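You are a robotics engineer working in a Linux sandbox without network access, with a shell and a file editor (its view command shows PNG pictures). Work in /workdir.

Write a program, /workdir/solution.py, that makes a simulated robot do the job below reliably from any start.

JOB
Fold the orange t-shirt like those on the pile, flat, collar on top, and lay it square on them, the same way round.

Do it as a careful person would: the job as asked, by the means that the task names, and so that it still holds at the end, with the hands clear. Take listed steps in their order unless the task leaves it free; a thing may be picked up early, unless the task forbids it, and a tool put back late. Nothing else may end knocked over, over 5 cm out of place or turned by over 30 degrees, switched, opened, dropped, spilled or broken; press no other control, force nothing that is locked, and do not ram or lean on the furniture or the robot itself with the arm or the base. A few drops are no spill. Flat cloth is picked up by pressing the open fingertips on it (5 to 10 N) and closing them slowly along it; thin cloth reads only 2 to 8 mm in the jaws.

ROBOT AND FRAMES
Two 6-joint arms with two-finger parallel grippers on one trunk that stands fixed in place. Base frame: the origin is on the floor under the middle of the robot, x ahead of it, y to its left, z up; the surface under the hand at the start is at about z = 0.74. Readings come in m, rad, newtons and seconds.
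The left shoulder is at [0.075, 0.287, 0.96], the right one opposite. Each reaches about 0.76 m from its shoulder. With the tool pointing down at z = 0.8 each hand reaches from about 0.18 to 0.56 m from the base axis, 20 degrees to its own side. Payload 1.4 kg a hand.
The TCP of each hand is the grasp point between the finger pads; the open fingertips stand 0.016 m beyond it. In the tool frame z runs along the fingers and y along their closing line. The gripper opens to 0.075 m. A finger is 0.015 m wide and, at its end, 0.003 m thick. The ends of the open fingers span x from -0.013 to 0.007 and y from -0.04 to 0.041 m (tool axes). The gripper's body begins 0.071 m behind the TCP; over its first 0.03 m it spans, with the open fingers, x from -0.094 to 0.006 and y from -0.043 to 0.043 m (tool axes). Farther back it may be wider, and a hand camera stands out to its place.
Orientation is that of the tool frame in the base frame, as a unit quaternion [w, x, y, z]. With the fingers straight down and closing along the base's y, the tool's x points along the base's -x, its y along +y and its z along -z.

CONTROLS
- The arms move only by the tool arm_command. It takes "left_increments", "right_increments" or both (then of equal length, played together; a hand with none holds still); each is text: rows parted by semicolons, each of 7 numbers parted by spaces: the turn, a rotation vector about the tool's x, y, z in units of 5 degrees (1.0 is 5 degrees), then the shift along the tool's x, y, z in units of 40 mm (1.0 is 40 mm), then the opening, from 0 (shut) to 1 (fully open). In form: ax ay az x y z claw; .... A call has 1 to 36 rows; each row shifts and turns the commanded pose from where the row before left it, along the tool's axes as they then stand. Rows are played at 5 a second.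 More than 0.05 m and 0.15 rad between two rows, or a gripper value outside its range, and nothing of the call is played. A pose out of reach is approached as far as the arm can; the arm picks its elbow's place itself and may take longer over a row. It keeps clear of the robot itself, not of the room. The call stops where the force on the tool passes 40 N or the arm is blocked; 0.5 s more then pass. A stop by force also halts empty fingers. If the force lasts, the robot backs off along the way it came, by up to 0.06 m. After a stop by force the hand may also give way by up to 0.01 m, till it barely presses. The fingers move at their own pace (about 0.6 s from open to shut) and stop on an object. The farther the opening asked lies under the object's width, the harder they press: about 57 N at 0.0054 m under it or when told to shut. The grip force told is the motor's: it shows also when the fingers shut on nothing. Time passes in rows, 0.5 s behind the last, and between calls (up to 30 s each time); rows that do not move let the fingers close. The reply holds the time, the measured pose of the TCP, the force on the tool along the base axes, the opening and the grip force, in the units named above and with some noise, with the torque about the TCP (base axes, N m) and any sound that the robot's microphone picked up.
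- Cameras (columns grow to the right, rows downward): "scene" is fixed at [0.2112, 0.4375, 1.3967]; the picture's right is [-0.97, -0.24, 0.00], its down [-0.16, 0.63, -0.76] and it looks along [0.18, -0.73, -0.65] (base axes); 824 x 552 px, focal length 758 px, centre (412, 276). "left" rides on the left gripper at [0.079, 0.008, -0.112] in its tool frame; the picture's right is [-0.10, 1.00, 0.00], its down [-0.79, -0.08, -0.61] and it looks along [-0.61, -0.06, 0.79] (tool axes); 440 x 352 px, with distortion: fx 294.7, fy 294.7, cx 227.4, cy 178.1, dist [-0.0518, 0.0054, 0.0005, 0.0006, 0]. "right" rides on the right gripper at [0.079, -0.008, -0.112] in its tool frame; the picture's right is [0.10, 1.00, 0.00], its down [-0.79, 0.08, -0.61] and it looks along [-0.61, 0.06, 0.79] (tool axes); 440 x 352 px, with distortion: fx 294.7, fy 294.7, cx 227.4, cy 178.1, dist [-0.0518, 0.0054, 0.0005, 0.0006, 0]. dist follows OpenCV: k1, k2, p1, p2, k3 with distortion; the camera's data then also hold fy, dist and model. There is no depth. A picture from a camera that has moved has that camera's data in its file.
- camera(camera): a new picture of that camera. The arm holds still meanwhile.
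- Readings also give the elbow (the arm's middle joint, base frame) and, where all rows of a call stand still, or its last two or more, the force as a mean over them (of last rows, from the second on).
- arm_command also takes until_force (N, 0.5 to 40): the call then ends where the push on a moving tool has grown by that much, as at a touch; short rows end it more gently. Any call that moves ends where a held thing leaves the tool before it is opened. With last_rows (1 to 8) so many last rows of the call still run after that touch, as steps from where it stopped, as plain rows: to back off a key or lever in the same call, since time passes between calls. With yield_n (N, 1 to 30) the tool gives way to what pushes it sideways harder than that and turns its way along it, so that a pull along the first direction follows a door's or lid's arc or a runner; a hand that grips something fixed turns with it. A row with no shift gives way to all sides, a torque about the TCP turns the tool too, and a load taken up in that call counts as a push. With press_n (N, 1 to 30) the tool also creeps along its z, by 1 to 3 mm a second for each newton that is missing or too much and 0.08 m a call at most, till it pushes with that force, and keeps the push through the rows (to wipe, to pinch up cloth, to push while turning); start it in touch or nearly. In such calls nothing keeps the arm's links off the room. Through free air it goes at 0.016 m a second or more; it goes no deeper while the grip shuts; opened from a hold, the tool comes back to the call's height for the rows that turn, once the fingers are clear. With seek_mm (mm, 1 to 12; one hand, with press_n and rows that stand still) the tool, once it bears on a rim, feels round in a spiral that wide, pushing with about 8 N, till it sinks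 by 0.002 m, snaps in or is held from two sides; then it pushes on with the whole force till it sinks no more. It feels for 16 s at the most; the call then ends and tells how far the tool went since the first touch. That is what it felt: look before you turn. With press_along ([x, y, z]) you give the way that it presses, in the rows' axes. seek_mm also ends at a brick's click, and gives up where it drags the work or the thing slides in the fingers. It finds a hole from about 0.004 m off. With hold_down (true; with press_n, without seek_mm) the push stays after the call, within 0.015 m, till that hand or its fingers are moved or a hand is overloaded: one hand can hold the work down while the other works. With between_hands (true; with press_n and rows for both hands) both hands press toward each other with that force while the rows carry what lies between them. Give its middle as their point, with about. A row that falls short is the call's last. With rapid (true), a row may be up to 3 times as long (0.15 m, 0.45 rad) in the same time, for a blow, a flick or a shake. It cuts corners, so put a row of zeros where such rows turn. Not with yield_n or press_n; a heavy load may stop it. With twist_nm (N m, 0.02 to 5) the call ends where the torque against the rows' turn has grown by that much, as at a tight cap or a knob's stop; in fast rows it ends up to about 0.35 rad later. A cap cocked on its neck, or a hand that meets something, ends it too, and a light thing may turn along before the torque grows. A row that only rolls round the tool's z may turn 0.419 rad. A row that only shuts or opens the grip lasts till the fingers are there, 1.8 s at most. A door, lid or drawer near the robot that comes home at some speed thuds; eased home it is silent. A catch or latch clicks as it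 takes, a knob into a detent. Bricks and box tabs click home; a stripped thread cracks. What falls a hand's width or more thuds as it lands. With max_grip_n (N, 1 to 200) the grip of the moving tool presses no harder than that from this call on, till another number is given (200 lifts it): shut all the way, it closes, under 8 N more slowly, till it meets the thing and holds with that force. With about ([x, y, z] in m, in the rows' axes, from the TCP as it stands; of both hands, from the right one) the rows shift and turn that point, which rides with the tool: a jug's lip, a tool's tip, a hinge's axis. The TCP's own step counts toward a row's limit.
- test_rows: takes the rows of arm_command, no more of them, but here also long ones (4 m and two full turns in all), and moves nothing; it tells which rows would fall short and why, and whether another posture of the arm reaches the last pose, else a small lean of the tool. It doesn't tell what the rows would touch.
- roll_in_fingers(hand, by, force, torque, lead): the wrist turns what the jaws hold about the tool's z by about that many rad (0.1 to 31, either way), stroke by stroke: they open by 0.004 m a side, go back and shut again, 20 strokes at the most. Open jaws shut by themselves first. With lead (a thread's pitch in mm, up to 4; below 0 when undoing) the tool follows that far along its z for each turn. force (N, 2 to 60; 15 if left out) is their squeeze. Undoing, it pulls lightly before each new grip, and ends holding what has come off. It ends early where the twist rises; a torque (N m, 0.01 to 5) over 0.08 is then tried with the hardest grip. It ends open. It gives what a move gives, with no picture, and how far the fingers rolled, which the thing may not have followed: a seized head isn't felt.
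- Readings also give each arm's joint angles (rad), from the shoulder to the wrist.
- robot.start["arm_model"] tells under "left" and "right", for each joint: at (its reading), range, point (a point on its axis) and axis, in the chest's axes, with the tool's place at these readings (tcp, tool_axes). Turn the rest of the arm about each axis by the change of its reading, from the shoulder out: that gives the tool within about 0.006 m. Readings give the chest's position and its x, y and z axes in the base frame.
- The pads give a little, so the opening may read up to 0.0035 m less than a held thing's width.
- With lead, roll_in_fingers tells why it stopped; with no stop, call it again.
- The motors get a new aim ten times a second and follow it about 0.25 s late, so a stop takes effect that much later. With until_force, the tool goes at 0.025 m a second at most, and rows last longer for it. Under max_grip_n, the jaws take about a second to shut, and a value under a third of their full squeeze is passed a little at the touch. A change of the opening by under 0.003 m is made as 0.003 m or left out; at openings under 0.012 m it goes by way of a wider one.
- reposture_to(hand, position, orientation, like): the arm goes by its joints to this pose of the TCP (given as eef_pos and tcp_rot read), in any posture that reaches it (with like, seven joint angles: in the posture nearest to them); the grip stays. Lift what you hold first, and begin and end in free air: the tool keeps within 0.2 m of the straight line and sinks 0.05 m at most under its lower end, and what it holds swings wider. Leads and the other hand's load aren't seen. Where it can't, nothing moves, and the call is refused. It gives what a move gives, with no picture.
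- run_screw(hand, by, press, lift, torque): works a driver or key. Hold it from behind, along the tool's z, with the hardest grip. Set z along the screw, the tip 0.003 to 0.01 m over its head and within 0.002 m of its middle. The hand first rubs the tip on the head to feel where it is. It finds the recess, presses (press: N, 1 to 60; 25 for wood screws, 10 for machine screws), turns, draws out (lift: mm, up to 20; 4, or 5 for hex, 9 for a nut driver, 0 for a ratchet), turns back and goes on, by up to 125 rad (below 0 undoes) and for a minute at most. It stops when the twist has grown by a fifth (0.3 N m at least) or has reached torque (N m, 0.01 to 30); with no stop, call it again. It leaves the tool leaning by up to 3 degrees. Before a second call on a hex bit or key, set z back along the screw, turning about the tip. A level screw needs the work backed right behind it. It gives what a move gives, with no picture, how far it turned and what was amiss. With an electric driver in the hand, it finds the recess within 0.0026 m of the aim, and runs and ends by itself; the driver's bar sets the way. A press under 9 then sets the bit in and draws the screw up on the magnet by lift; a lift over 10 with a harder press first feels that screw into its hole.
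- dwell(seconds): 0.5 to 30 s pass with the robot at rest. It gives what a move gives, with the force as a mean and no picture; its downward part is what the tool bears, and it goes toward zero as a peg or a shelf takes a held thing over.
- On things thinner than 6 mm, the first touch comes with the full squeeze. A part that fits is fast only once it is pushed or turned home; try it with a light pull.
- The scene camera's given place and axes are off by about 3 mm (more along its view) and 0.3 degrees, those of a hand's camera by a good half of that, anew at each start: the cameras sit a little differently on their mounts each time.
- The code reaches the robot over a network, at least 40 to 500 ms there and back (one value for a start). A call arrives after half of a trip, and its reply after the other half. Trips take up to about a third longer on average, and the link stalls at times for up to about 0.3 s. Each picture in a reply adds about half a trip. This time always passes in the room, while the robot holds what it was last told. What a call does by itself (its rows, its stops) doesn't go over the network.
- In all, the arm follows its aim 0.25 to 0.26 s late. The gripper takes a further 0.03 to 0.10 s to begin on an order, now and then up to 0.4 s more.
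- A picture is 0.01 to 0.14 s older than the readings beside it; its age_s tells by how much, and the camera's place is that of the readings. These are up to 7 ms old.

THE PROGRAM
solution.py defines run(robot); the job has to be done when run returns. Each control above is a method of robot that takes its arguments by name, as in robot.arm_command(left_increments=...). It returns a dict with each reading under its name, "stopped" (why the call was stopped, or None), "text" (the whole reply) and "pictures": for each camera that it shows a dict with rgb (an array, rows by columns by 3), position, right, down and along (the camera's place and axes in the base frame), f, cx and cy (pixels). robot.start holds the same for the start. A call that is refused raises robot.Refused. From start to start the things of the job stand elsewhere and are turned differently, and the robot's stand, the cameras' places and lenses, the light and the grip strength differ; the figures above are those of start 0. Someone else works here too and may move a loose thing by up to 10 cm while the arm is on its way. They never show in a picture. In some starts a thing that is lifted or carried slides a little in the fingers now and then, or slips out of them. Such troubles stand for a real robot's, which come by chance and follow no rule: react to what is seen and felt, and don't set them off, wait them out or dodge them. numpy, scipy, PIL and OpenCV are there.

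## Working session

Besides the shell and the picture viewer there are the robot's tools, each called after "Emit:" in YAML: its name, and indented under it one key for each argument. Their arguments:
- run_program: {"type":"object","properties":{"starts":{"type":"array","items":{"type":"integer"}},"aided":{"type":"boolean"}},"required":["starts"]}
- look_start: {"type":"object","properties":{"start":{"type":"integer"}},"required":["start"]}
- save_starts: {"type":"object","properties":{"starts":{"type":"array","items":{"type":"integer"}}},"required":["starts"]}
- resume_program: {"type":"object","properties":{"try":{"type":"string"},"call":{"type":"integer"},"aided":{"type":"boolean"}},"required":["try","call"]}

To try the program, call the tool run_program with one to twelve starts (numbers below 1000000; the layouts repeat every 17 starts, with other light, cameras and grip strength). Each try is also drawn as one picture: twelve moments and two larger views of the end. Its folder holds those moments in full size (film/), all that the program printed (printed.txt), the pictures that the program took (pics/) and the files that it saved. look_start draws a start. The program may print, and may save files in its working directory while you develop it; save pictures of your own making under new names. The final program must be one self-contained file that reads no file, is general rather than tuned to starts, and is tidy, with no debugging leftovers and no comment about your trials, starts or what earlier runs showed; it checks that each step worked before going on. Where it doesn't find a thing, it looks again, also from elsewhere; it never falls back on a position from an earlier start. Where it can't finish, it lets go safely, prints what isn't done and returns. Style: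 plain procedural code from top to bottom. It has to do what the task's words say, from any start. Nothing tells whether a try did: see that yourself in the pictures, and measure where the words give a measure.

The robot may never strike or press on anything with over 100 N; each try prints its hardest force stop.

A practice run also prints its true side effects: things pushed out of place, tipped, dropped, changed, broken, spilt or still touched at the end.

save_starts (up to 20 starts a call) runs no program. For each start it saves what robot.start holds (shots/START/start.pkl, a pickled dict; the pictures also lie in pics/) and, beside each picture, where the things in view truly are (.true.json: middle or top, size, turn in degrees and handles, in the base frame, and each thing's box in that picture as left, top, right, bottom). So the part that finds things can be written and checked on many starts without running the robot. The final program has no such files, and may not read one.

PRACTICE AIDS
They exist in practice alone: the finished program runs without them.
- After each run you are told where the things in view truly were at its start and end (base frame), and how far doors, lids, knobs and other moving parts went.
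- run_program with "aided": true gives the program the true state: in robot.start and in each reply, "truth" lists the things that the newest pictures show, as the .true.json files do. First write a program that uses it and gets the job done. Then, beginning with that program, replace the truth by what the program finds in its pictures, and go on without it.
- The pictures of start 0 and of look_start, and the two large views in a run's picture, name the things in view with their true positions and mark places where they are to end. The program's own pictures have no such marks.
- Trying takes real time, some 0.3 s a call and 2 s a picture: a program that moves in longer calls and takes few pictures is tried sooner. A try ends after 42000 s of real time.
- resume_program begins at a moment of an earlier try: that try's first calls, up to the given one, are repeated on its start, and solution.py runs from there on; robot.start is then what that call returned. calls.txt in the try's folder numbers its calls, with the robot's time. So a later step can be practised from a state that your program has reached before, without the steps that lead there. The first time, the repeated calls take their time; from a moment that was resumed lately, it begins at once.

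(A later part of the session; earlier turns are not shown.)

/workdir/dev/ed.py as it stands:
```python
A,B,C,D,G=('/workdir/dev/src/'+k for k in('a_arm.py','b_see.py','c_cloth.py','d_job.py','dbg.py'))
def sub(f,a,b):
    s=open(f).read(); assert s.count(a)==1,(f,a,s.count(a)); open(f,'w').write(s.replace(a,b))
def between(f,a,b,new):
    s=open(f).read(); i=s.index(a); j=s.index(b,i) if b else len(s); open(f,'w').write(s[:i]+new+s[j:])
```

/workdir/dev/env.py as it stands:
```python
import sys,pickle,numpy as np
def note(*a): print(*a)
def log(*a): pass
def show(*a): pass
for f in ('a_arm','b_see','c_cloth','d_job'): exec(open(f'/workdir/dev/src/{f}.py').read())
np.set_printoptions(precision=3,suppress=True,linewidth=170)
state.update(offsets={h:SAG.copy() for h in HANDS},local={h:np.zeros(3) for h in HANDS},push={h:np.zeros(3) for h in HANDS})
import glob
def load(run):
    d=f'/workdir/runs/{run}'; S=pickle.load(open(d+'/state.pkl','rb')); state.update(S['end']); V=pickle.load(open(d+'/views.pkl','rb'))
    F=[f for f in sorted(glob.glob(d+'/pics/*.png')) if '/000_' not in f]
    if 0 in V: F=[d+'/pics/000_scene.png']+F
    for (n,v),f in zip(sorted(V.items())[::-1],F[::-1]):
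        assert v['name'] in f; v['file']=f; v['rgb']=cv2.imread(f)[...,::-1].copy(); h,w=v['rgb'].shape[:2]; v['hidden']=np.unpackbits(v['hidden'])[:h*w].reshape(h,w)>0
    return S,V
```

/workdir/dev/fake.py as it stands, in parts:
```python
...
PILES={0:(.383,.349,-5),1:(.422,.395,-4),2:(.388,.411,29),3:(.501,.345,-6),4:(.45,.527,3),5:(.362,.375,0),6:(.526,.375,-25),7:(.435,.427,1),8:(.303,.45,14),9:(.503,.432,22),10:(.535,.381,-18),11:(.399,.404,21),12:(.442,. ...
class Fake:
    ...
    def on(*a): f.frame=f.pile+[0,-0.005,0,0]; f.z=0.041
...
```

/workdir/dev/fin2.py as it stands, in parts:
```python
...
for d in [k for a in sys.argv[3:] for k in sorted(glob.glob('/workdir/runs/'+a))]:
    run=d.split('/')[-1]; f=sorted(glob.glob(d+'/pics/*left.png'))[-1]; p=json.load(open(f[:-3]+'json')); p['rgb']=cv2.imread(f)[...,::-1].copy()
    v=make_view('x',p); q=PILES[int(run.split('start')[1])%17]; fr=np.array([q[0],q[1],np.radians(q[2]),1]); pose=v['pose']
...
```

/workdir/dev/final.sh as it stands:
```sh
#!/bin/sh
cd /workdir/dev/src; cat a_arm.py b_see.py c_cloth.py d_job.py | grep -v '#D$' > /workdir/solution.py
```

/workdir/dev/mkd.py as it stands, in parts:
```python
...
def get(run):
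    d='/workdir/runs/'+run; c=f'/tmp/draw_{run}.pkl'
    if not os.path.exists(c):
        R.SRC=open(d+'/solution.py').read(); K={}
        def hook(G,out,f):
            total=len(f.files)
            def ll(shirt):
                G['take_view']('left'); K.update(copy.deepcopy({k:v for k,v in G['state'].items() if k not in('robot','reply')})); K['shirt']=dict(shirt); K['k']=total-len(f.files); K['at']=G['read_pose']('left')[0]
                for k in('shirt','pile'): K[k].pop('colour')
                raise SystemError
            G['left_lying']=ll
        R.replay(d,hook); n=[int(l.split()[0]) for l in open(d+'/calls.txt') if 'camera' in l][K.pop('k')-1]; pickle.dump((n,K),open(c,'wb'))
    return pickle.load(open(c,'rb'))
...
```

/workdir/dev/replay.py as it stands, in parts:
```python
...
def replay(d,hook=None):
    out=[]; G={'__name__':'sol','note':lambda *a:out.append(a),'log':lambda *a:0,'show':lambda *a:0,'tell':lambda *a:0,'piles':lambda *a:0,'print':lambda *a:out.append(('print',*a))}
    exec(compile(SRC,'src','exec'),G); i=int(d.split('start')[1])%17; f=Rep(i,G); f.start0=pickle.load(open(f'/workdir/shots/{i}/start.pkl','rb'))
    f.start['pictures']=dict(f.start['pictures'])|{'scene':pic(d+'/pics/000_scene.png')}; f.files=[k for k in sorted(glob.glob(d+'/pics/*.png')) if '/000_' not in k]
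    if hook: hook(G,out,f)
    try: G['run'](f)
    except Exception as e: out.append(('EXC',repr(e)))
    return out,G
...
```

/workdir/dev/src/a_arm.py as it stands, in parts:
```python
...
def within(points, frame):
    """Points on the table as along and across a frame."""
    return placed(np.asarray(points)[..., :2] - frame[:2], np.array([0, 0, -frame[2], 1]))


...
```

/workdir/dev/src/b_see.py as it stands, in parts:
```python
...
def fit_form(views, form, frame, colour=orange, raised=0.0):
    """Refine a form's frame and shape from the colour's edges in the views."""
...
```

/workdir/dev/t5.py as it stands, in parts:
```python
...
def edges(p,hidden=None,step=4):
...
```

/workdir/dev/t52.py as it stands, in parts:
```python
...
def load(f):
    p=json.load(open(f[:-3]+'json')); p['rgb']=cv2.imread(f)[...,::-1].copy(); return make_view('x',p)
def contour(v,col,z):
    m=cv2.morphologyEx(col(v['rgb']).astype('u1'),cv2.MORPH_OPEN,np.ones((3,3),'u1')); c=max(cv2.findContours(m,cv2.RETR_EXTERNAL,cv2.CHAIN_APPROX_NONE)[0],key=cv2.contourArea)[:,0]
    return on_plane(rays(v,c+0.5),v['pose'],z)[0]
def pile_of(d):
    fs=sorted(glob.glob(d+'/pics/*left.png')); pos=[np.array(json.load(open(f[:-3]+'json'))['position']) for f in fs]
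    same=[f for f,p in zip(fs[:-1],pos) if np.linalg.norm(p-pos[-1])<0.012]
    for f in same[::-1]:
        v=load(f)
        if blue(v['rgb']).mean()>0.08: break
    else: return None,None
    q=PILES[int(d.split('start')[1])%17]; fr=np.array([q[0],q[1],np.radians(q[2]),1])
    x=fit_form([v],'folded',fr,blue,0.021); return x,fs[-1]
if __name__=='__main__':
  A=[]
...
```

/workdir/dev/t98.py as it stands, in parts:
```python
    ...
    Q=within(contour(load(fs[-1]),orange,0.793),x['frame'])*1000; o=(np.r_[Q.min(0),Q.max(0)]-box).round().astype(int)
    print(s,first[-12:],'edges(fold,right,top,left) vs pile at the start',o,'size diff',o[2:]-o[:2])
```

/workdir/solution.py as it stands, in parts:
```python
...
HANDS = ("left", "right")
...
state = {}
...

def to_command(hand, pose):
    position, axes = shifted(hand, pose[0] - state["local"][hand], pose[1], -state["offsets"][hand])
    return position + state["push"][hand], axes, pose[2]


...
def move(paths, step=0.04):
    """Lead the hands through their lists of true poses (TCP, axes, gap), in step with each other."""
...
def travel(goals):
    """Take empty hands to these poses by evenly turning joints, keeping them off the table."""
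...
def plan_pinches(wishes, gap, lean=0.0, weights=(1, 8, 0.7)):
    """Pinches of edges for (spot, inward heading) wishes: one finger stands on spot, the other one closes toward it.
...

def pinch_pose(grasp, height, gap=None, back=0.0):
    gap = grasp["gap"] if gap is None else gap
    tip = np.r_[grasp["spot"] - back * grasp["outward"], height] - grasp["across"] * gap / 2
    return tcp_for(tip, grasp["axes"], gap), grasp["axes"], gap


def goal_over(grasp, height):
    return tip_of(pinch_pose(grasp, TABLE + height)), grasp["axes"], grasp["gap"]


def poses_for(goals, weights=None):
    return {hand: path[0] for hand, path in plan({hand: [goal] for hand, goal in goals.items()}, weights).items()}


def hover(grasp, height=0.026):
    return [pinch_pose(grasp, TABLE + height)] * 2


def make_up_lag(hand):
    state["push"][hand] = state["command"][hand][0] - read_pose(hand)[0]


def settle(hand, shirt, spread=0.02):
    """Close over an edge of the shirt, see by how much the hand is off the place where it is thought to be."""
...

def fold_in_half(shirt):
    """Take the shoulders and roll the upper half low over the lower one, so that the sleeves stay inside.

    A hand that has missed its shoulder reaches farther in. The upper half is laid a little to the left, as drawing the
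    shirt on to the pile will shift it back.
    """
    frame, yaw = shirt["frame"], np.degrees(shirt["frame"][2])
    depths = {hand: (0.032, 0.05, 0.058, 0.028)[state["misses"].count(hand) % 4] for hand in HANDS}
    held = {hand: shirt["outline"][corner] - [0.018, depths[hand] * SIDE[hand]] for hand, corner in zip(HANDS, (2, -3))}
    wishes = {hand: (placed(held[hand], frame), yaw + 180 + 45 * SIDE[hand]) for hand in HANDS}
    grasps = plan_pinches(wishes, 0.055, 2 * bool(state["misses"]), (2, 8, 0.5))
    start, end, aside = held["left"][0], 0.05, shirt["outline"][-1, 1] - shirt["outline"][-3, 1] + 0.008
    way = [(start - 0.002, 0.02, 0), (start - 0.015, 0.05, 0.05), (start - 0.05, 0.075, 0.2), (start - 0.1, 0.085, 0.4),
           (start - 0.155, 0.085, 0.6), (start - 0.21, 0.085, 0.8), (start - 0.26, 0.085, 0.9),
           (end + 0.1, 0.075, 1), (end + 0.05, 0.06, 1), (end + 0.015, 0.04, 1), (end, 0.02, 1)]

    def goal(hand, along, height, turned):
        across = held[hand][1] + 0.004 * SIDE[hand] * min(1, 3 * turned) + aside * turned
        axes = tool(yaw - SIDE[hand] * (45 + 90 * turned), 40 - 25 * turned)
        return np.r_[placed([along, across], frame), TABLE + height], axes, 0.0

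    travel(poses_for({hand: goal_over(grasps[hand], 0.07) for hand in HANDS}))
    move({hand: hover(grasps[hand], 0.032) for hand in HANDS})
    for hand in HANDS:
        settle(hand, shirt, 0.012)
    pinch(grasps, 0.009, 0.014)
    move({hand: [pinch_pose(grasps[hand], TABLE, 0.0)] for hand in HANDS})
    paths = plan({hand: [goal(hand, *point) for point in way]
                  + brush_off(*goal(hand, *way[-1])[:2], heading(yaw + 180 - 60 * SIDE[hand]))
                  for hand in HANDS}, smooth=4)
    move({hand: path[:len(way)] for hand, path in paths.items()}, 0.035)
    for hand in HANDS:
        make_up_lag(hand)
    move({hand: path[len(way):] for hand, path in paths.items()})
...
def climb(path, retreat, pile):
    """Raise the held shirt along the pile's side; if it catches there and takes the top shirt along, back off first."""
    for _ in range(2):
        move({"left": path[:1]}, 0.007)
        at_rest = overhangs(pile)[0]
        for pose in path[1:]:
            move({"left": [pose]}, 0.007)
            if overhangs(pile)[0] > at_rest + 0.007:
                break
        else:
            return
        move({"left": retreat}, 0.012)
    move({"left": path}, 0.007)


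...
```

Emit:
run_program:
  starts: [276,277,278,279,280,281,282,283,284,286,288,290]

```text
start 276: the program ran to its end; ended at 307 s after 140 calls; force stops 0; side effects: none; picture: runs/158_start276/film.png
truly, at the start (base frame, m): orange t-shirt middle [0.507, 0.004, 0.742], its own corners (two of the hem, then the upper outer ends) [[0.252, -0.184, 0.742], [0.243, 0.181, 0.743], [0.628, 0.281, 0.743], [0.64, -0.267, 0.743]], the middle of its top edge [0.731, 0.009, 0.742], 100% lying open; folded blue t-shirt middle [0.45, 0.527, 0.771], turned -87.0 degrees; folded grey t-shirt middle [0.453, 0.531, 0.75], turned -88.0 degrees
truly, at the end (base frame, m): orange t-shirt middle [0.446, 0.537, 0.795], its own corners (two of the hem, then the upper outer ends) [[0.562, 0.587, 0.792], [0.551, 0.56, 0.792], [0.474, 0.556, 0.788], [0.428, 0.514, 0.799]], the middle of its top edge [0.553, 0.543, 0.798], 25% lying open; folded blue t-shirt middle [0.45, 0.533, 0.771], turned -87.0 degrees; folded grey t-shirt middle [0.453, 0.531, 0.75], turned -88.0 degrees
The t-shirt lies folded on the pile.

start 277: the program ran to its end; ended at 270 s after 143 calls; force stops 0; side effects: none; picture: runs/158_start277/film.png
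truly, at the start (base frame, m): orange t-shirt middle [0.437, -0.114, 0.742], its own corners (two of the hem, then the upper outer ends) [[0.185, -0.307, 0.742], [0.17, 0.058, 0.742], [0.552, 0.166, 0.743], [0.575, -0.383, 0.743]], the middle of its top edge [0.661, -0.105, 0.742], 100% lying open; folded blue t-shirt middle [0.362, 0.375, 0.771], turned -90.0 degrees; folded grey t-shirt middle [0.362, 0.376, 0.75], turned -92.0 degrees
truly, at the end (base frame, m): orange t-shirt middle [0.372, 0.389, 0.793], its own corners (two of the hem, then the upper outer ends) [[0.48, 0.411, 0.793], [0.481, 0.389, 0.789], [0.429, 0.434, 0.798], [0.372, 0.356, 0.79]], the middle of its top edge [0.486, 0.377, 0.792], 25% lying open; folded blue t-shirt middle [0.361, 0.397, 0.771], turned -89.0 degrees; folded grey t-shirt middle [0.363, 0.377, 0.75], turned -92.0 degrees
The t-shirt lies folded on the pile.

start 278: the program ran to its end; ended at 266 s after 146 calls; force stops 0; side effects: none; picture: runs/158_start278/film.png
truly, at the start (base frame, m): orange t-shirt middle [0.501, -0.103, 0.742], its own corners (two of the hem, then the upper outer ends) [[0.242, -0.287, 0.742], [0.24, 0.078, 0.743], [0.626, 0.172, 0.743], [0.629, -0.377, 0.743]], the middle of its top edge [0.725, -0.102, 0.742], 100% lying open; folded blue t-shirt middle [0.526, 0.375, 0.771], turned -115.0 degrees; folded grey t-shirt middle [0.527, 0.379, 0.75], turned -116.0 degrees
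truly, at the end (base frame, m): orange t-shirt middle [0.523, 0.388, 0.795], its own corners (two of the hem, then the upper outer ends) [[0.619, 0.359, 0.791], [0.63, 0.341, 0.793], [0.572, 0.438, 0.803], [0.501, 0.404, 0.796]], the middle of its top edge [0.615, 0.332, 0.793], 25% lying open; folded blue t-shirt middle [0.529, 0.384, 0.771], turned -114.0 degrees; folded grey t-shirt middle [0.527, 0.38, 0.75], turned -116.0 degrees
The t-shirt lies folded on the pile.

start 279: the program ran to its end; ended at 242 s after 129 calls; force stops 0; side effects: none; picture: runs/158_start279/film.png
truly, at the start (base frame, m): orange t-shirt middle [0.456, -0.009, 0.742], its own corners (two of the hem, then the upper outer ends) [[0.211, -0.21, 0.742], [0.183, 0.154, 0.742], [0.562, 0.275, 0.743], [0.603, -0.273, 0.743]], the middle of its top edge [0.679, 0.008, 0.742], 100% lying open; folded blue t-shirt middle [0.435, 0.427, 0.771], turned -89.0 degrees; folded grey t-shirt middle [0.435, 0.429, 0.75], turned -90.0 degrees
truly, at the end (base frame, m): orange t-shirt middle [0.431, 0.437, 0.793], its own corners (two of the hem, then the upper outer ends) [[0.542, 0.463, 0.787], [0.542, 0.441, 0.788], [0.471, 0.497, 0.801], [0.421, 0.405, 0.793]], the middle of its top edge [0.546, 0.442, 0.791], 25% lying open; folded blue t-shirt middle [0.435, 0.438, 0.771], turned -88.0 degrees; folded grey t-shirt middle [0.435, 0.43, 0.75], turned -90.0 degrees
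The t-shirt lies folded on the pile.

start 280: the program ran to its end; ended at 269 s after 143 calls; force stops 0; side effects: none; picture: runs/158_start280/film.png
truly, at the start (base frame, m): orange t-shirt middle [0.452, -0.016, 0.742], its own corners (two of the hem, then the upper outer ends) [[0.175, -0.171, 0.742], [0.212, 0.192, 0.742], [0.606, 0.244, 0.742], [0.55, -0.302, 0.742]], the middle of its top edge [0.675, -0.039, 0.742], 100% lying open; folded blue t-shirt middle [0.303, 0.45, 0.771], turned -76.0 degrees; folded grey t-shirt middle [0.306, 0.458, 0.75], turned -77.0 degrees
truly, at the end (base frame, m): orange t-shirt middle [0.302, 0.479, 0.794], its own corners (two of the hem, then the upper outer ends) [[0.403, 0.523, 0.796], [0.407, 0.501, 0.793], [0.321, 0.541, 0.794], [0.331, 0.449, 0.791]], the middle of its top edge [0.415, 0.511, 0.794], 26% lying open; folded blue t-shirt middle [0.295, 0.473, 0.771], turned -75.0 degrees; folded grey t-shirt middle [0.306, 0.459, 0.75], turned -77.0 degrees
The t-shirt lies folded on the pile.

start 281: the program ran to its end; ended at 268 s after 136 calls; force stops 0; side effects: none; picture: runs/158_start281/film.png
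truly, at the start (base frame, m): orange t-shirt middle [0.447, -0.016, 0.742], its own corners (two of the hem, then the upper outer ends) [[0.176, -0.181, 0.742], [0.2, 0.183, 0.742], [0.591, 0.25, 0.743], [0.556, -0.298, 0.743]], the middle of its top edge [0.67, -0.03, 0.742], 100% lying open; folded blue t-shirt middle [0.503, 0.432, 0.771], turned -68.0 degrees; folded grey t-shirt middle [0.504, 0.435, 0.75], turned -70.0 degrees
truly, at the end (base frame, m): orange t-shirt middle [0.494, 0.433, 0.794], its own corners (two of the hem, then the upper outer ends) [[0.579, 0.505, 0.791], [0.597, 0.472, 0.79], [0.538, 0.497, 0.796], [0.5, 0.418, 0.797]], the middle of its top edge [0.593, 0.481, 0.79], 26% lying open; folded blue t-shirt middle [0.497, 0.441, 0.771], turned -67.0 degrees; folded grey t-shirt middle [0.503, 0.436, 0.75], turned -69.0 degrees
The t-shirt lies folded on the pile.

start 282: the program ran to its end; ended at 291 s after 154 calls; force stops 0; side effects: none; picture: runs/158_start282/film.png
truly, at the start (base frame, m): orange t-shirt middle [0.523, -0.108, 0.742], its own corners (two of the hem, then the upper outer ends) [[0.249, -0.268, 0.742], [0.279, 0.095, 0.742], [0.672, 0.155, 0.743], [0.627, -0.392, 0.742]], the middle of its top edge [0.746, -0.126, 0.742], 100% lying open
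truly, at the end (base frame, m): orange t-shirt middle [0.535, 0.391, 0.793], its own corners (two of the hem, then the upper outer ends) [[0.625, 0.356, 0.792], [0.625, 0.336, 0.791], [0.579, 0.427, 0.795], [0.531, 0.382, 0.79]], the middle of its top edge [0.642, 0.349, 0.789], 27% lying open; folded blue t-shirt middle [0.538, 0.396, 0.771], turned -108.0 degrees; folded grey t-shirt middle [0.536, 0.381, 0.75], turned -109.0 degrees
The t-shirt lies folded on the pile.

start 283: the program ran to its end; ended at 274 s after 129 calls; force stops 0; side effects: none; picture: runs/158_start283/film.png
truly, at the start (base frame, m): orange t-shirt middle [0.481, -0.057, 0.742], its own corners (two of the hem, then the upper outer ends) [[0.204, -0.212, 0.742], [0.241, 0.151, 0.742], [0.635, 0.203, 0.743], [0.579, -0.343, 0.743]], the middle of its top edge [0.704, -0.08, 0.742], 100% lying open; folded blue t-shirt middle [0.399, 0.404, 0.771], turned -69.0 degrees; folded grey t-shirt middle [0.401, 0.408, 0.75], turned -70.0 degrees
truly, at the end (base frame, m): orange t-shirt middle [0.385, 0.414, 0.796], its own corners (two of the hem, then the upper outer ends) [[0.474, 0.474, 0.785], [0.465, 0.464, 0.786], [0.404, 0.467, 0.796], [0.36, 0.399, 0.792]], the middle of its top edge [0.48, 0.447, 0.798], 24% lying open; folded blue t-shirt middle [0.395, 0.411, 0.771], turned -67.0 degrees; folded grey t-shirt middle [0.399, 0.409, 0.75], turned -69.0 degrees
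The t-shirt lies folded on the pile.

start 284: the program ran to its end; ended at 275 s after 136 calls; force stops 0; side effects: none; picture: runs/158_start284/film.png
truly, at the start (base frame, m): orange t-shirt middle [0.462, -0.022, 0.742], its own corners (two of the hem, then the upper outer ends) [[0.199, -0.2, 0.742], [0.205, 0.164, 0.743], [0.593, 0.25, 0.743], [0.585, -0.299, 0.743]], the middle of its top edge [0.686, -0.026, 0.742], 100% lying open; folded blue t-shirt middle [0.442, 0.472, 0.771], turned -91.0 degrees; folded grey t-shirt middle [0.442, 0.472, 0.75], turned -93.0 degrees
truly, at the end (base frame, m): orange t-shirt middle [0.435, 0.476, 0.794], its own corners (two of the hem, then the upper outer ends) [[0.541, 0.498, 0.791], [0.533, 0.493, 0.79], [0.478, 0.524, 0.798], [0.424, 0.457, 0.8]], the middle of its top edge [0.535, 0.473, 0.801], 24% lying open; folded blue t-shirt middle [0.441, 0.479, 0.771], turned -91.0 degrees; folded grey t-shirt middle [0.442, 0.473, 0.75], turned -93.0 degrees
The t-shirt lies folded on the pile.

start 286: the program ran to its end; ended at 290 s after 138 calls; force stops 0; side effects: none; picture: runs/158_start286/film.png
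truly, at the start (base frame, m): orange t-shirt middle [0.443, -0.125, 0.742], its own corners (two of the hem, then the upper outer ends) [[0.194, -0.322, 0.742], [0.173, 0.043, 0.743], [0.554, 0.157, 0.743], [0.585, -0.391, 0.743]], the middle of its top edge [0.667, -0.112, 0.742], 100% lying open; folded blue t-shirt middle [0.461, 0.351, 0.771], turned -99.0 degrees; folded grey t-shirt middle [0.462, 0.345, 0.75], turned -100.0 degrees
truly, at the end (base frame, m): orange t-shirt middle [0.452, 0.368, 0.795], its own corners (two of the hem, then the upper outer ends) [[0.565, 0.358, 0.789], [0.549, 0.365, 0.794], [0.499, 0.414, 0.798], [0.433, 0.33, 0.794]], the middle of its top edge [0.547, 0.331, 0.795], 23% lying open; folded blue t-shirt middle [0.463, 0.357, 0.771], turned -99.0 degrees
The t-shirt lies folded on the pile.

start 288: the program ran to its end; ended at 387 s after 214 calls; force stops 0; side effects: none; picture: runs/158_start288/film.png
truly, at the start (base frame, m): orange t-shirt middle [0.457, -0.112, 0.742], its own corners (two of the hem, then the upper outer ends) [[0.193, -0.289, 0.742], [0.201, 0.075, 0.742], [0.589, 0.159, 0.743], [0.578, -0.389, 0.742]], the middle of its top edge [0.681, -0.117, 0.742], 100% lying open; folded blue t-shirt middle [0.356, 0.334, 0.771], turned -98.0 degrees; folded grey t-shirt middle [0.357, 0.328, 0.75], turned -100.0 degrees
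truly, at the end (base frame, m): orange t-shirt middle [0.363, 0.35, 0.793], its own corners (two of the hem, then the upper outer ends) [[0.469, 0.349, 0.791], [0.476, 0.323, 0.794], [0.419, 0.384, 0.798], [0.395, 0.319, 0.79]], the middle of its top edge [0.473, 0.338, 0.793], 26% lying open; folded blue t-shirt middle [0.357, 0.363, 0.771], turned -97.0 degrees; folded grey t-shirt middle [0.357, 0.33, 0.75], turned -100.0 degrees
Trying again: the arm fell short of its way (out of reach).
Trying again: the arm fell short of its way (out of reach).
Trying again: the arm fell short of its way (out of reach).
Trying again: the right hand has no hold of the shirt.
The t-shirt lies folded on the pile.

start 290: the program ran to its end; ended at 263 s after 132 calls; force stops 0; side effects: none; picture: runs/158_start290/film.png
truly, at the start (base frame, m): orange t-shirt middle [0.442, -0.038, 0.742], its own corners (two of the hem, then the upper outer ends) [[0.187, -0.227, 0.742], [0.178, 0.138, 0.742], [0.562, 0.24, 0.743], [0.576, -0.309, 0.743]], the middle of its top edge [0.666, -0.032, 0.742], 100% lying open; folded blue t-shirt middle [0.422, 0.395, 0.771], turned -94.0 degrees; folded grey t-shirt middle [0.422, 0.392, 0.75], turned -96.0 degrees
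truly, at the end (base frame, m): orange t-shirt middle [0.42, 0.406, 0.796], its own corners (two of the hem, then the upper outer ends) [[0.53, 0.418, 0.793], [0.521, 0.404, 0.787], [0.456, 0.443, 0.794], [0.428, 0.371, 0.79]], the middle of its top edge [0.515, 0.392, 0.794], 24% lying open; folded blue t-shirt middle [0.42, 0.411, 0.771], turned -95.0 degrees; folded grey t-shirt middle [0.422, 0.393, 0.75], turned -96.0 degrees
The t-shirt lies folded on the pile.
```

```bash
cd /workdir/dev; python3 fin2.py /tmp/f.png 380 '158*'; cat > t97.py <<'E'
from t52 import *
def judge(run,T):
  for s,(b1,g1) in T.items():
    d='/workdir/runs/%d_start%d'%(run,s); q=PILES[s%17]; b0=(q[0],q[1],q[2]-90)
    fs=sorted(glob.glob(d+'/pics/*left.png')); pos=[np.array(json.load(open(f[:-3]+'json'))['position']) for f in fs]
    first=[f for f,p in zip(fs[:-1],pos) if np.linalg.norm(p-pos[-1])<0.015][0]
    v=load(first); x=fit_form([v],'folded',np.array([q[0],q[1],np.radians(q[2]),1]),blue,0.021)
    B=within(contour(v,blue,0.773),x['frame'])*1000; box=np.r_[B.min(0),B.max(0)]
    C=contour(load(fs[-1]),orange,0.793); o=[]
    for t in (b1,g1):
        if t is None: fr=pile_of(d)[0]['frame']
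        else: fr=x['frame']+[t[0]-b0[0],t[1]-b0[1],np.radians(t[2]-b0[2]),0]
        Q=within(C,fr)*1000; o.append((np.r_[Q.min(0),Q.max(0)]-box).round().astype(int))
    print(s,'edges(fold,right,top,left) vs blue',o[0],'vs grey',o[1],'size diff',o[0][2:]-o[0][:2])
if __name__=='__main__':
  judge(158,{276:((.45,.533,-87),(.453,.531,-88)),277:((.361,.397,-89),(.363,.377,-92)),278:((.529,.384,-114),(.527,.38,-116)),279:((.435,.438,-88),(.435,.43,-90)),
  280:((.295,.473,-75),(.306,.459,-77)),281:((.497,.441,-67),(.503,.436,-69)),282:((.538,.396,-108),(.536,.381,-109)),283:((.395,.411,-67),(.399,.409,-69)),284:((.441,.479,-91),(.442,.473,-93)),
  286:((.463,.357,-99),(.462,.346,-100)),288:((.357,.363,-97),(.357,.33,-100)),290:((.42,.411,-95),(.422,.393,-96))})
E
python3 t97.py; python3 - <<'E'
import re
L=open('/workdir/runs/158_start288/calls.txt').read().split('\n')
print(' '.join(l.split()[0]+('C' if 'camera' in l else '')+':'+l.split()[1].split('.')[0] for l in L if l)[:1500])
E
ls /workdir/runs/158_start288/pics/*.png | sed 's#.*/##; s/.png//' | tr '\n' ' '
```

```text
276 edges(fold,right,top,left) vs blue [-3 -3  6  6] vs grey [-7 -2  4  8] size diff [9 9]
277 edges(fold,right,top,left) vs blue [ 11 -12  20 -14] vs grey [ 8 13 21 11] size diff [ 9 -2]
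278 edges(fold,right,top,left) vs blue [2 5 4 4] vs grey [2 6 7 9] size diff [ 2 -1]
279 edges(fold,right,top,left) vs blue [ 2  1 12 -4] vs grey [ 1  9 13  7] size diff [10 -5]
280 edges(fold,right,top,left) vs blue [14  3 26  7] vs grey [ 7 22 15 25] size diff [12  4]
281 edges(fold,right,top,left) vs blue [ -3 -11   4   5] vs grey [-5 -2  2 15] size diff [ 7 16]
282 edges(fold,right,top,left) vs blue [  3 -12  12  -2] vs grey [ 0  4  8 13] size diff [ 9 10]
283 edges(fold,right,top,left) vs blue [-1  3  1  5] vs grey [-5  5  0 10] size diff [2 2]
284 edges(fold,right,top,left) vs blue [-1 -6  2  0] vs grey [-4 -2  2  7] size diff [3 6]
286 edges(fold,right,top,left) vs blue [-6 10 -9 -6] vs grey [ -7  22 -11   5] size diff [ -3 -16]
288 edges(fold,right,top,left) vs blue [ 12 -18  19   3] vs grey [ 7 19 13 40] size diff [ 7 21]
290 edges(fold,right,top,left) vs blue [ 9 -4  5 -2] vs grey [ 5 13  0 17] size diff [-4  2]
1:1 2:4 3C:4 4:7 5C:7 6:10 7:13 8C:13 9:16 10C:16 11:19 12:24 13C:24 14:25 15C:25 16:29 17:33 18:34 19C:34 20:36 21:37 22:38 23:40 24:44 25C:44 26:45 27:46 28:48 29:50 30:54 31:56 32:59 33:62 34C:62 35:65 36:68 37C:68 38:72 39:77 40:77 41C:78 42:79 43:80 44:83 45:86 46C:86 47:87 48:88 49:90 50:94 51:96 52:100 53:103 54C:103 55:106 56:109 57C:109 58:113 59:117 60:118 61C:118 62C:118 63:119 64:120 65:121 66:123 67:124 68:127 69:130 70C:130 71:133 72:137 73C:137 74:140 75:144 76:145 77C:145 78C:145 79:146 80:148 81:149 82:151 83:152 84:155 85:158 86C:158 87:161 88:164 89C:165 90:168 91:172 92:173 93C:173 94C:173 95:174 96:175 97:176 98:178 99:179 100:182 101:186 102C:186 103:189 104:192 105C:192 106:196 107:200 108:201 109C:201 110C:201 111:202 112:205 113:206 114:207 115:209 116:210 117:214 118:217 119C:217 120:220 121:223 122C:223 123:227 124:231 125:232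 126C:232 127C:232 128:234 129:236 130:237 131:242 132:244 133:248 134:255 135C:255 136:258 137:262 138C:262 139:265 140:270 141C:270 142:272 143:273 144C:273 145:276 146:278 147:280 148C:280 149:281 150C:281 151:284 152:285 153:287 154:293 155:295 156:297 157C:297 158:304 159C:304 160:308 161:309 162:310 163:311 164:313 165:316 166C:316 167:323 168C:323 169:327 170:328 171C:328 172:329 173:330 174:332 175:334 176C:335 177:339 178:340 179C:340 180:341 181C:341 182:342 183C:342 184:343 185C:343 186:345 187:347 188C:347 189:348 190C:348 191:349 192C:350 193:351 194C:351 195:352 196C:352 197:353 198C:353 199:357 200C:357 201:360 2
000_left 000_right 000_scene 003_left 006_left 010_right 012_right 016_left 019_left 024_right 031_left 043_left 047_right 052_left 058_right 069_left 073_right 078_left 079_right 089_left 093_right 098_left 099_right 108_left 112_right 116_left 117_right 127_left 130_right 135_left 136_right 146_left 150_right 155_left 156_right 165_left 169_right 172_left 175_left 180_left 182_left 190_left 192_left 200_left 202_left 206_left 211_left 214_left 216_left 218_left 220_left 224_left 226_left 228_left 230_left 232_left 234_left 236_left 241_left 252_left 
```

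View /tmp/f.png

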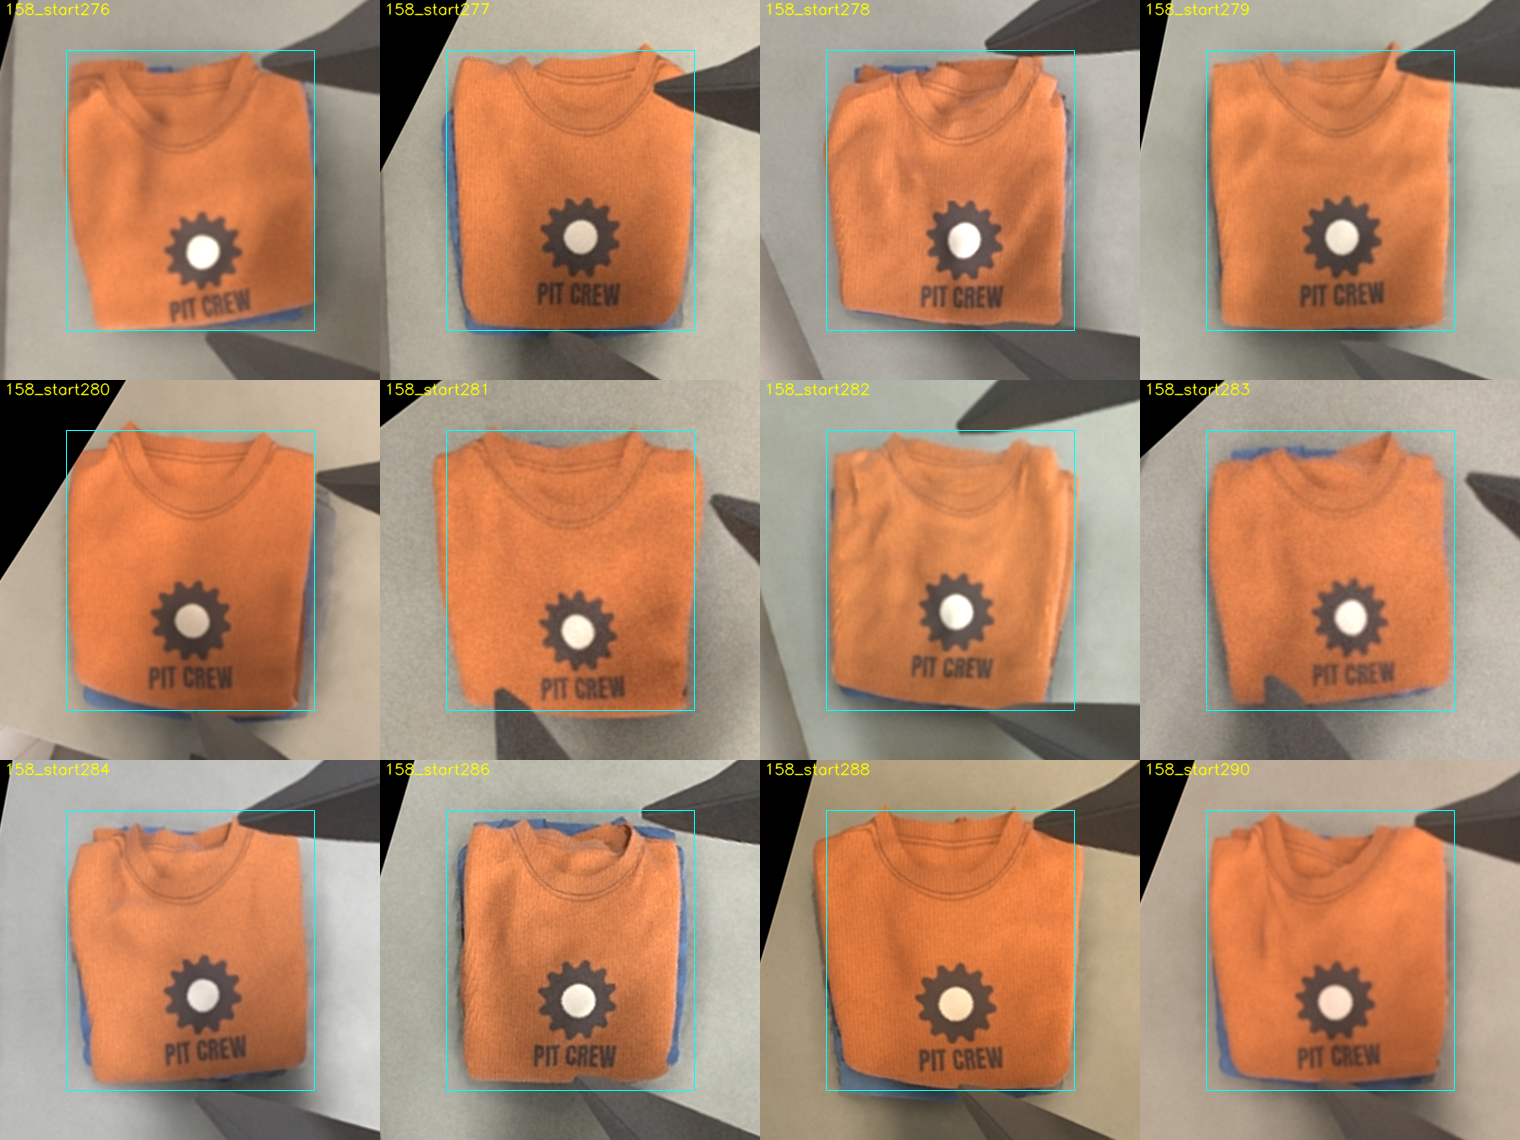

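```bash
cd /workdir/dev; cat > t100.py <<'E'
import replay as R,sys,glob,numpy as np
np.set_printoptions(precision=3,suppress=True,linewidth=200)
def one(d):
    R.SRC=open(d+'/solution.py').read(); T=[]
    def hook(G,out,f):
        p=G['pinch']; h=G['fold_in_half']; on=[]
        def half(shirt): on.append(shirt); h(shirt)
        def pinch(grasps,*a,**k):
            if not on: return p(grasps,*a,**k)
            S=G['state']; t='hem %.3f'%on[0]['frame'][0]
            for hand,g in grasps.items():
                G['make_up_lag'](hand); c=G['to_command'](hand,G['pinch_pose'](g,0.752,None,0.0047)); ang,st=G['joints'](hand,c[0],c[1])
                t+=f" | {hand[0]} loc {(S['local'][hand][:2]*1e3).round()} push {(S['push'][hand]*1e3).round()} {np.linalg.norm(S['push'][hand])*1e3:.0f} st {st*1e3:.0f} w {ang[3:].round(2)}"
            T.append(t); raise SystemError
        G['pinch']=pinch; G['fold_in_half']=half
    R.replay(d,hook); return d[-3:],*T
if __name__=='__main__':
    from multiprocessing import Pool
    with Pool(2) as P:
        for r in P.imap(one,[k for a in sys.argv[1:] for k in sorted(glob.glob('/workdir/runs/'+a))]): print(*r)
E
timeout 400 python3 t100.py '158*' '151*238' '151*237' '151*254' '152*271'; grep -h "out of reach" /workdir/runs/147*/log.txt | cut -c1-260 | head -8
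```

```text
276 hem 0.224 | l loc [ 4. -7.] push [5. 0. 2.] 6 st 501 w [ 0.37 -0.36  0.36] | r loc [ 3. -4.] push [-0.  1.  1.] 1 st 499 w [ 0.32  0.39 -0.37]
277 hem 0.185 | l loc [ 4. -2.] push [ 2. -2. -1.] 3 st 497 w [ 0.53 -0.28  0.39] | r loc [8. 4.] push [ 1.  1. -4.] 4 st 487 w [ 0.45  0.31 -0.43]
278 hem 0.220 | l loc [ 5. -4.] push [ 4. -2.  1.] 4 st 499 w [ 0.37 -0.37  0.42] | r loc [3. 0.] push [ 2. -2. -3.] 4 st 499 w [ 0.39  0.33 -0.36]
279 hem 0.182 | l loc [1. 1.] push [ 3.  0. -1.] 3 st 501 w [ 0.59 -0.2   0.35] | r loc [10.  4.] push [1. 0. 2.] 2 st 465 w [ 0.17  0.45 -0.42]
280 hem 0.183 | l loc [9. 4.] push [ 1. -3.  0.] 3 st 494 w [ 0.41 -0.37  0.52] | r loc [-6.  1.] push [ 3.  2. -1.] 4 st 507 w [ 0.81  0.17 -0.33]
281 hem 0.189 | l loc [ 0. 10.] push [ 2. -1. -1.] 2 st 505 w [ 0.47 -0.37  0.48] | r loc [ 0. 12.] push [-0. -1. -3.] 3 st 494 w [ 0.56  0.31 -0.44]
282 hem 0.224 | l loc [2. 4.] push [-2. -1. -1.] 3 st 498 w [ 0.4  -0.35  0.41] | r loc [-9. 17.] push [ 1.  0. -1.] 2 st 507 w [ 0.49  0.35 -0.39]
283 hem 0.215 | l loc [1. 0.] push [ 1. -0. -2.] 3 st 500 w [ 0.41 -0.36  0.41] | r loc [1. 3.] push [ 1.  2. -3.] 4 st 500 w [ 0.45  0.31 -0.36]
284 hem 0.200 | l loc [-6. -5.] push [ 4.  0. -1.] 4 st 508 w [ 0.57 -0.33  0.43] | r loc [-2.  1.] push [ 2.  2. -0.] 3 st 503 w [ 0.57  0.3  -0.39]
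286 hem 0.199 | l loc [-7.  7.] push [ 1. -3. -1.] 3 st 510 w [ 0.63 -0.25  0.36] | r loc [  1. -11.] push [ 3.  1. -5.] 6 st 504 w [ 0.57  0.29 -0.38]
288 hem 0.201 | l loc [ 6. -3.] push [ 4. -5. -2.] 6 st 498 w [ 0.43 -0.32  0.39] | r loc [-16. -10.] push [ 0.  0. -0.] 1 st 519 w [ 0.7   0.28 -0.36]
290 hem 0.186 | l loc [ 12. -12.] push [ 0. -2. -0.] 2 st 474 w [ 0.29 -0.4   0.43] | r loc [0. 5.] push [ 2.  2. -4.] 5 st 499 w [ 0.53  0.3  -0.37]
238 hem 0.196 | l loc [ 8. -1.] push [ 2. -3.  3.] 4 st 494 w [ 0.46 -0.33  0.46] | r loc [-16.   4.] push [ 1. -1.  3.] 3 st 515 w [ 0.73  0.31 -0.38]
237 hem 0.198 | l loc [-2. -0.] push [ 5. -2. -1.] 5 st 507 w [ 0.52 -0.32  0.41] | r loc [ 1. -2.] push [ 0.  1. -1.] 2 st 500 w [ 0.45  0.29 -0.36]
254 hem 0.198 | l loc [ 1. -4.] push [ 1. -1. -4.] 4 st 498 w [ 0.46 -0.31  0.41] | r loc [10. -2.] push [ 1. -1. -2.] 2 st 492 w [ 0.38  0.3  -0.37]
271 hem 0.204 | l loc [2. 0.] push [ 1.  1. -0.] 1 st 499 w [ 0.43 -0.31  0.39] | r loc [-6. -2.] push [-0.  3.  0.] 3 st 508 w [ 0.49  0.31 -0.36]
```

```bash
cd /workdir/dev; cat > /tmp/e.py <<'E'
from ed import *
sub(D,'''    grasps = plan_pinches(wishes, 0.055, 2 * bool(state["misses"]), (2, 8, 0.5))
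''','')
sub(D,'''    travel(poses_for({hand: goal_over(grasps[hand], 0.07) for hand in HANDS}))
    move({hand: hover(grasps[hand], 0.032) for hand in HANDS})
    for hand in HANDS:
        settle(hand, shirt, 0.012)
''','''    def within_reach():
        return plan_pinches(wishes, 0.055, 2 * bool(state["misses"]), (2, 8, 0.5))

    grasps = within_reach()
    travel(poses_for({hand: goal_over(grasps[hand], 0.07) for hand in HANDS}))
    move({hand: hover(grasps[hand], 0.032) for hand in HANDS})
    for hand in HANDS:
        settle(hand, shirt, 0.012)
    if min(state["local"][hand][0] for hand in HANDS) < -0.004:
        grasps = within_reach()
        move({hand: hover(grasps[hand], 0.032) for hand in HANDS})
''')
E
PYTHONPATH=.:$PYTHONPATH python3 /tmp/e.py; ./final.sh; sed -n '/^def fold_in_half/,/^# ----/p' ../solution.py; sed 's#open(d+./solution.py.)#open("/workdir/solution.py")#' t100.py > t101.py; timeout 300 python3 t101.py '158*288' '151*238' '158*282' '158*286'; timeout 200 python3 fake.py 0 4 10; cp ../solution.py old/final_159.py; rm -rf old/src_159; cp -r src old/src_159
```

```text
def fold_in_half(shirt):
    """Take the shoulders and roll the upper half low over the lower one, so that the sleeves stay inside.

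    A hand that has missed its shoulder reaches farther in. The upper half is laid a little to the left, as drawing the
    shirt on to the pile will shift it back.
    """
    frame, yaw = shirt["frame"], np.degrees(shirt["frame"][2])
    depths = {hand: (0.032, 0.05, 0.058, 0.028)[state["misses"].count(hand) % 4] for hand in HANDS}
    held = {hand: shirt["outline"][corner] - [0.018, depths[hand] * SIDE[hand]] for hand, corner in zip(HANDS, (2, -3))}
    wishes = {hand: (placed(held[hand], frame), yaw + 180 + 45 * SIDE[hand]) for hand in HANDS}
    start, end, aside = held["left"][0], 0.05, shirt["outline"][-1, 1] - shirt["outline"][-3, 1] + 0.008
    way = [(start - 0.002, 0.02, 0), (start - 0.015, 0.05, 0.05), (start - 0.05, 0.075, 0.2), (start - 0.1, 0.085, 0.4),
           (start - 0.155, 0.085, 0.6), (start - 0.21, 0.085, 0.8), (start - 0.26, 0.085, 0.9),
           (end + 0.1, 0.075, 1), (end + 0.05, 0.06, 1), (end + 0.015, 0.04, 1), (end, 0.02, 1)]

    def goal(hand, along, height, turned):
        across = held[hand][1] + 0.004 * SIDE[hand] * min(1, 3 * turned) + aside * turned
        axes = tool(yaw - SIDE[hand] * (45 + 90 * turned), 40 - 25 * turned)
        return np.r_[placed([along, across], frame), TABLE + height], axes, 0.0

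    def within_reach():
        return plan_pinches(wishes, 0.055, 2 * bool(state["misses"]), (2, 8, 0.5))

    grasps = within_reach()
    travel(poses_for({hand: goal_over(grasps[hand], 0.07) for hand in HANDS}))
    move({hand: hover(grasps[hand], 0.032) for hand in HANDS})
    for hand in HANDS:
        settle(hand, shirt, 0.012)
    if min(state["local"][hand][0] for hand in HANDS) < -0.004:
        grasps = within_reach()
        move({hand: hover(grasps[hand], 0.032) for hand in HANDS})
    pinch(grasps, 0.009, 0.014)
    move({hand: [pinch_pose(grasps[hand], TABLE, 0.0)] for hand in HANDS})
    paths = plan({hand: [goal(hand, *point) for point in way]
                  + brush_off(*goal(hand, *way[-1])[:2], heading(yaw + 180 - 60 * SIDE[hand]))
                  for hand in HANDS}, smooth=4)
    move({hand: path[:len(way)] for hand, path in paths.items()}, 0.035)
    for hand in HANDS:
        make_up_lag(hand)
    move({hand: path[len(way):] for hand, path in paths.items()})


# ---------------------------------------------------------------- moving the folded shirt
288 hem 0.201 | l loc [ 6. -3.] push [0. 0. 0.] 0 st 500 w [ 0.48 -0.31  0.41] | r loc [-16. -10.] push [-0.  0.  0.] 0 st 501 w [ 0.35  0.31 -0.34]
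238 hem 0.196 | l loc [ 8. -1.] push [-0. -0. -0.] 0 st 500 w [ 0.54 -0.3   0.46] | r loc [-16.   4.] push [-0.  0. -0.] 0 st 500 w [ 0.47  0.32 -0.35]
282 hem 0.224 | l loc [2. 4.] push [0. 0. 0.] 0 st 500 w [ 0.43 -0.35  0.42] | r loc [-9. 17.] push [ 0.  0. -0.] 0 st 501 w [ 0.41  0.36 -0.38]
286 hem 0.199 | l loc [-7.  7.] push [-0.  0. -0.] 0 st 500 w [ 0.47 -0.28  0.36] | r loc [  1. -11.] push [ 0. -0. -0.] 0 st 483 w [ 0.33  0.35 -0.38]
0 folded t=266 {}
4 folded t=281 {'r1': (0.005, 0)}
10 folded t=279 {'r1': (0.004, 0)}
```

```bash
cd /workdir/dev; cat > /tmp/e.py <<'E'
from ed import *
sub(D,'''    move({hand: hover(grasps[hand], 0.032) for hand in HANDS})
    for hand in HANDS:
        settle(hand, shirt, 0.012)
    if min(state["local"][hand][0] for hand in HANDS) < -0.004:
        grasps = within_reach()
        move({hand: hover(grasps[hand], 0.032) for hand in HANDS})
''','''    for _ in range(2):
        move({hand: hover(grasps[hand], 0.032) for hand in HANDS})
        for hand in HANDS:
            settle(hand, shirt, 0.012)
        if min(state["local"][hand][0] for hand in HANDS) > -0.004:
            break
        grasps = within_reach()
''')
sub(D,'''    A hand that has missed its shoulder reaches farther in. The upper half is laid a little to the left, as drawing the
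    shirt on to the pile will shift it back.
''','''    A hand that finds its shoulder farther off than thought leans more; one that has missed it reaches farther in. The
    upper half is laid a little to the left, as drawing the shirt on to the pile will shift it back.
''')
E
PYTHONPATH=.:$PYTHONPATH python3 /tmp/e.py; ./final.sh; awk 'length>120' ../solution.py | wc -l; timeout 200 python3 fake.py 0 10; cp ../solution.py old/final_159.py; rm -rf old/src_159; cp -r src old/src_159; python3 -c "print([(n,n%17) for n in (285,287,289,291,292,293,296,297,299,300,303,305)])"
```

```text
0
0 folded t=266 {}
10 folded t=279 {'r1': (0.004, 0)}
[(285, 13), (287, 15), (289, 0), (291, 2), (292, 3), (293, 4), (296, 7), (297, 8), (299, 10), (300, 11), (303, 14), (305, 16)]
```

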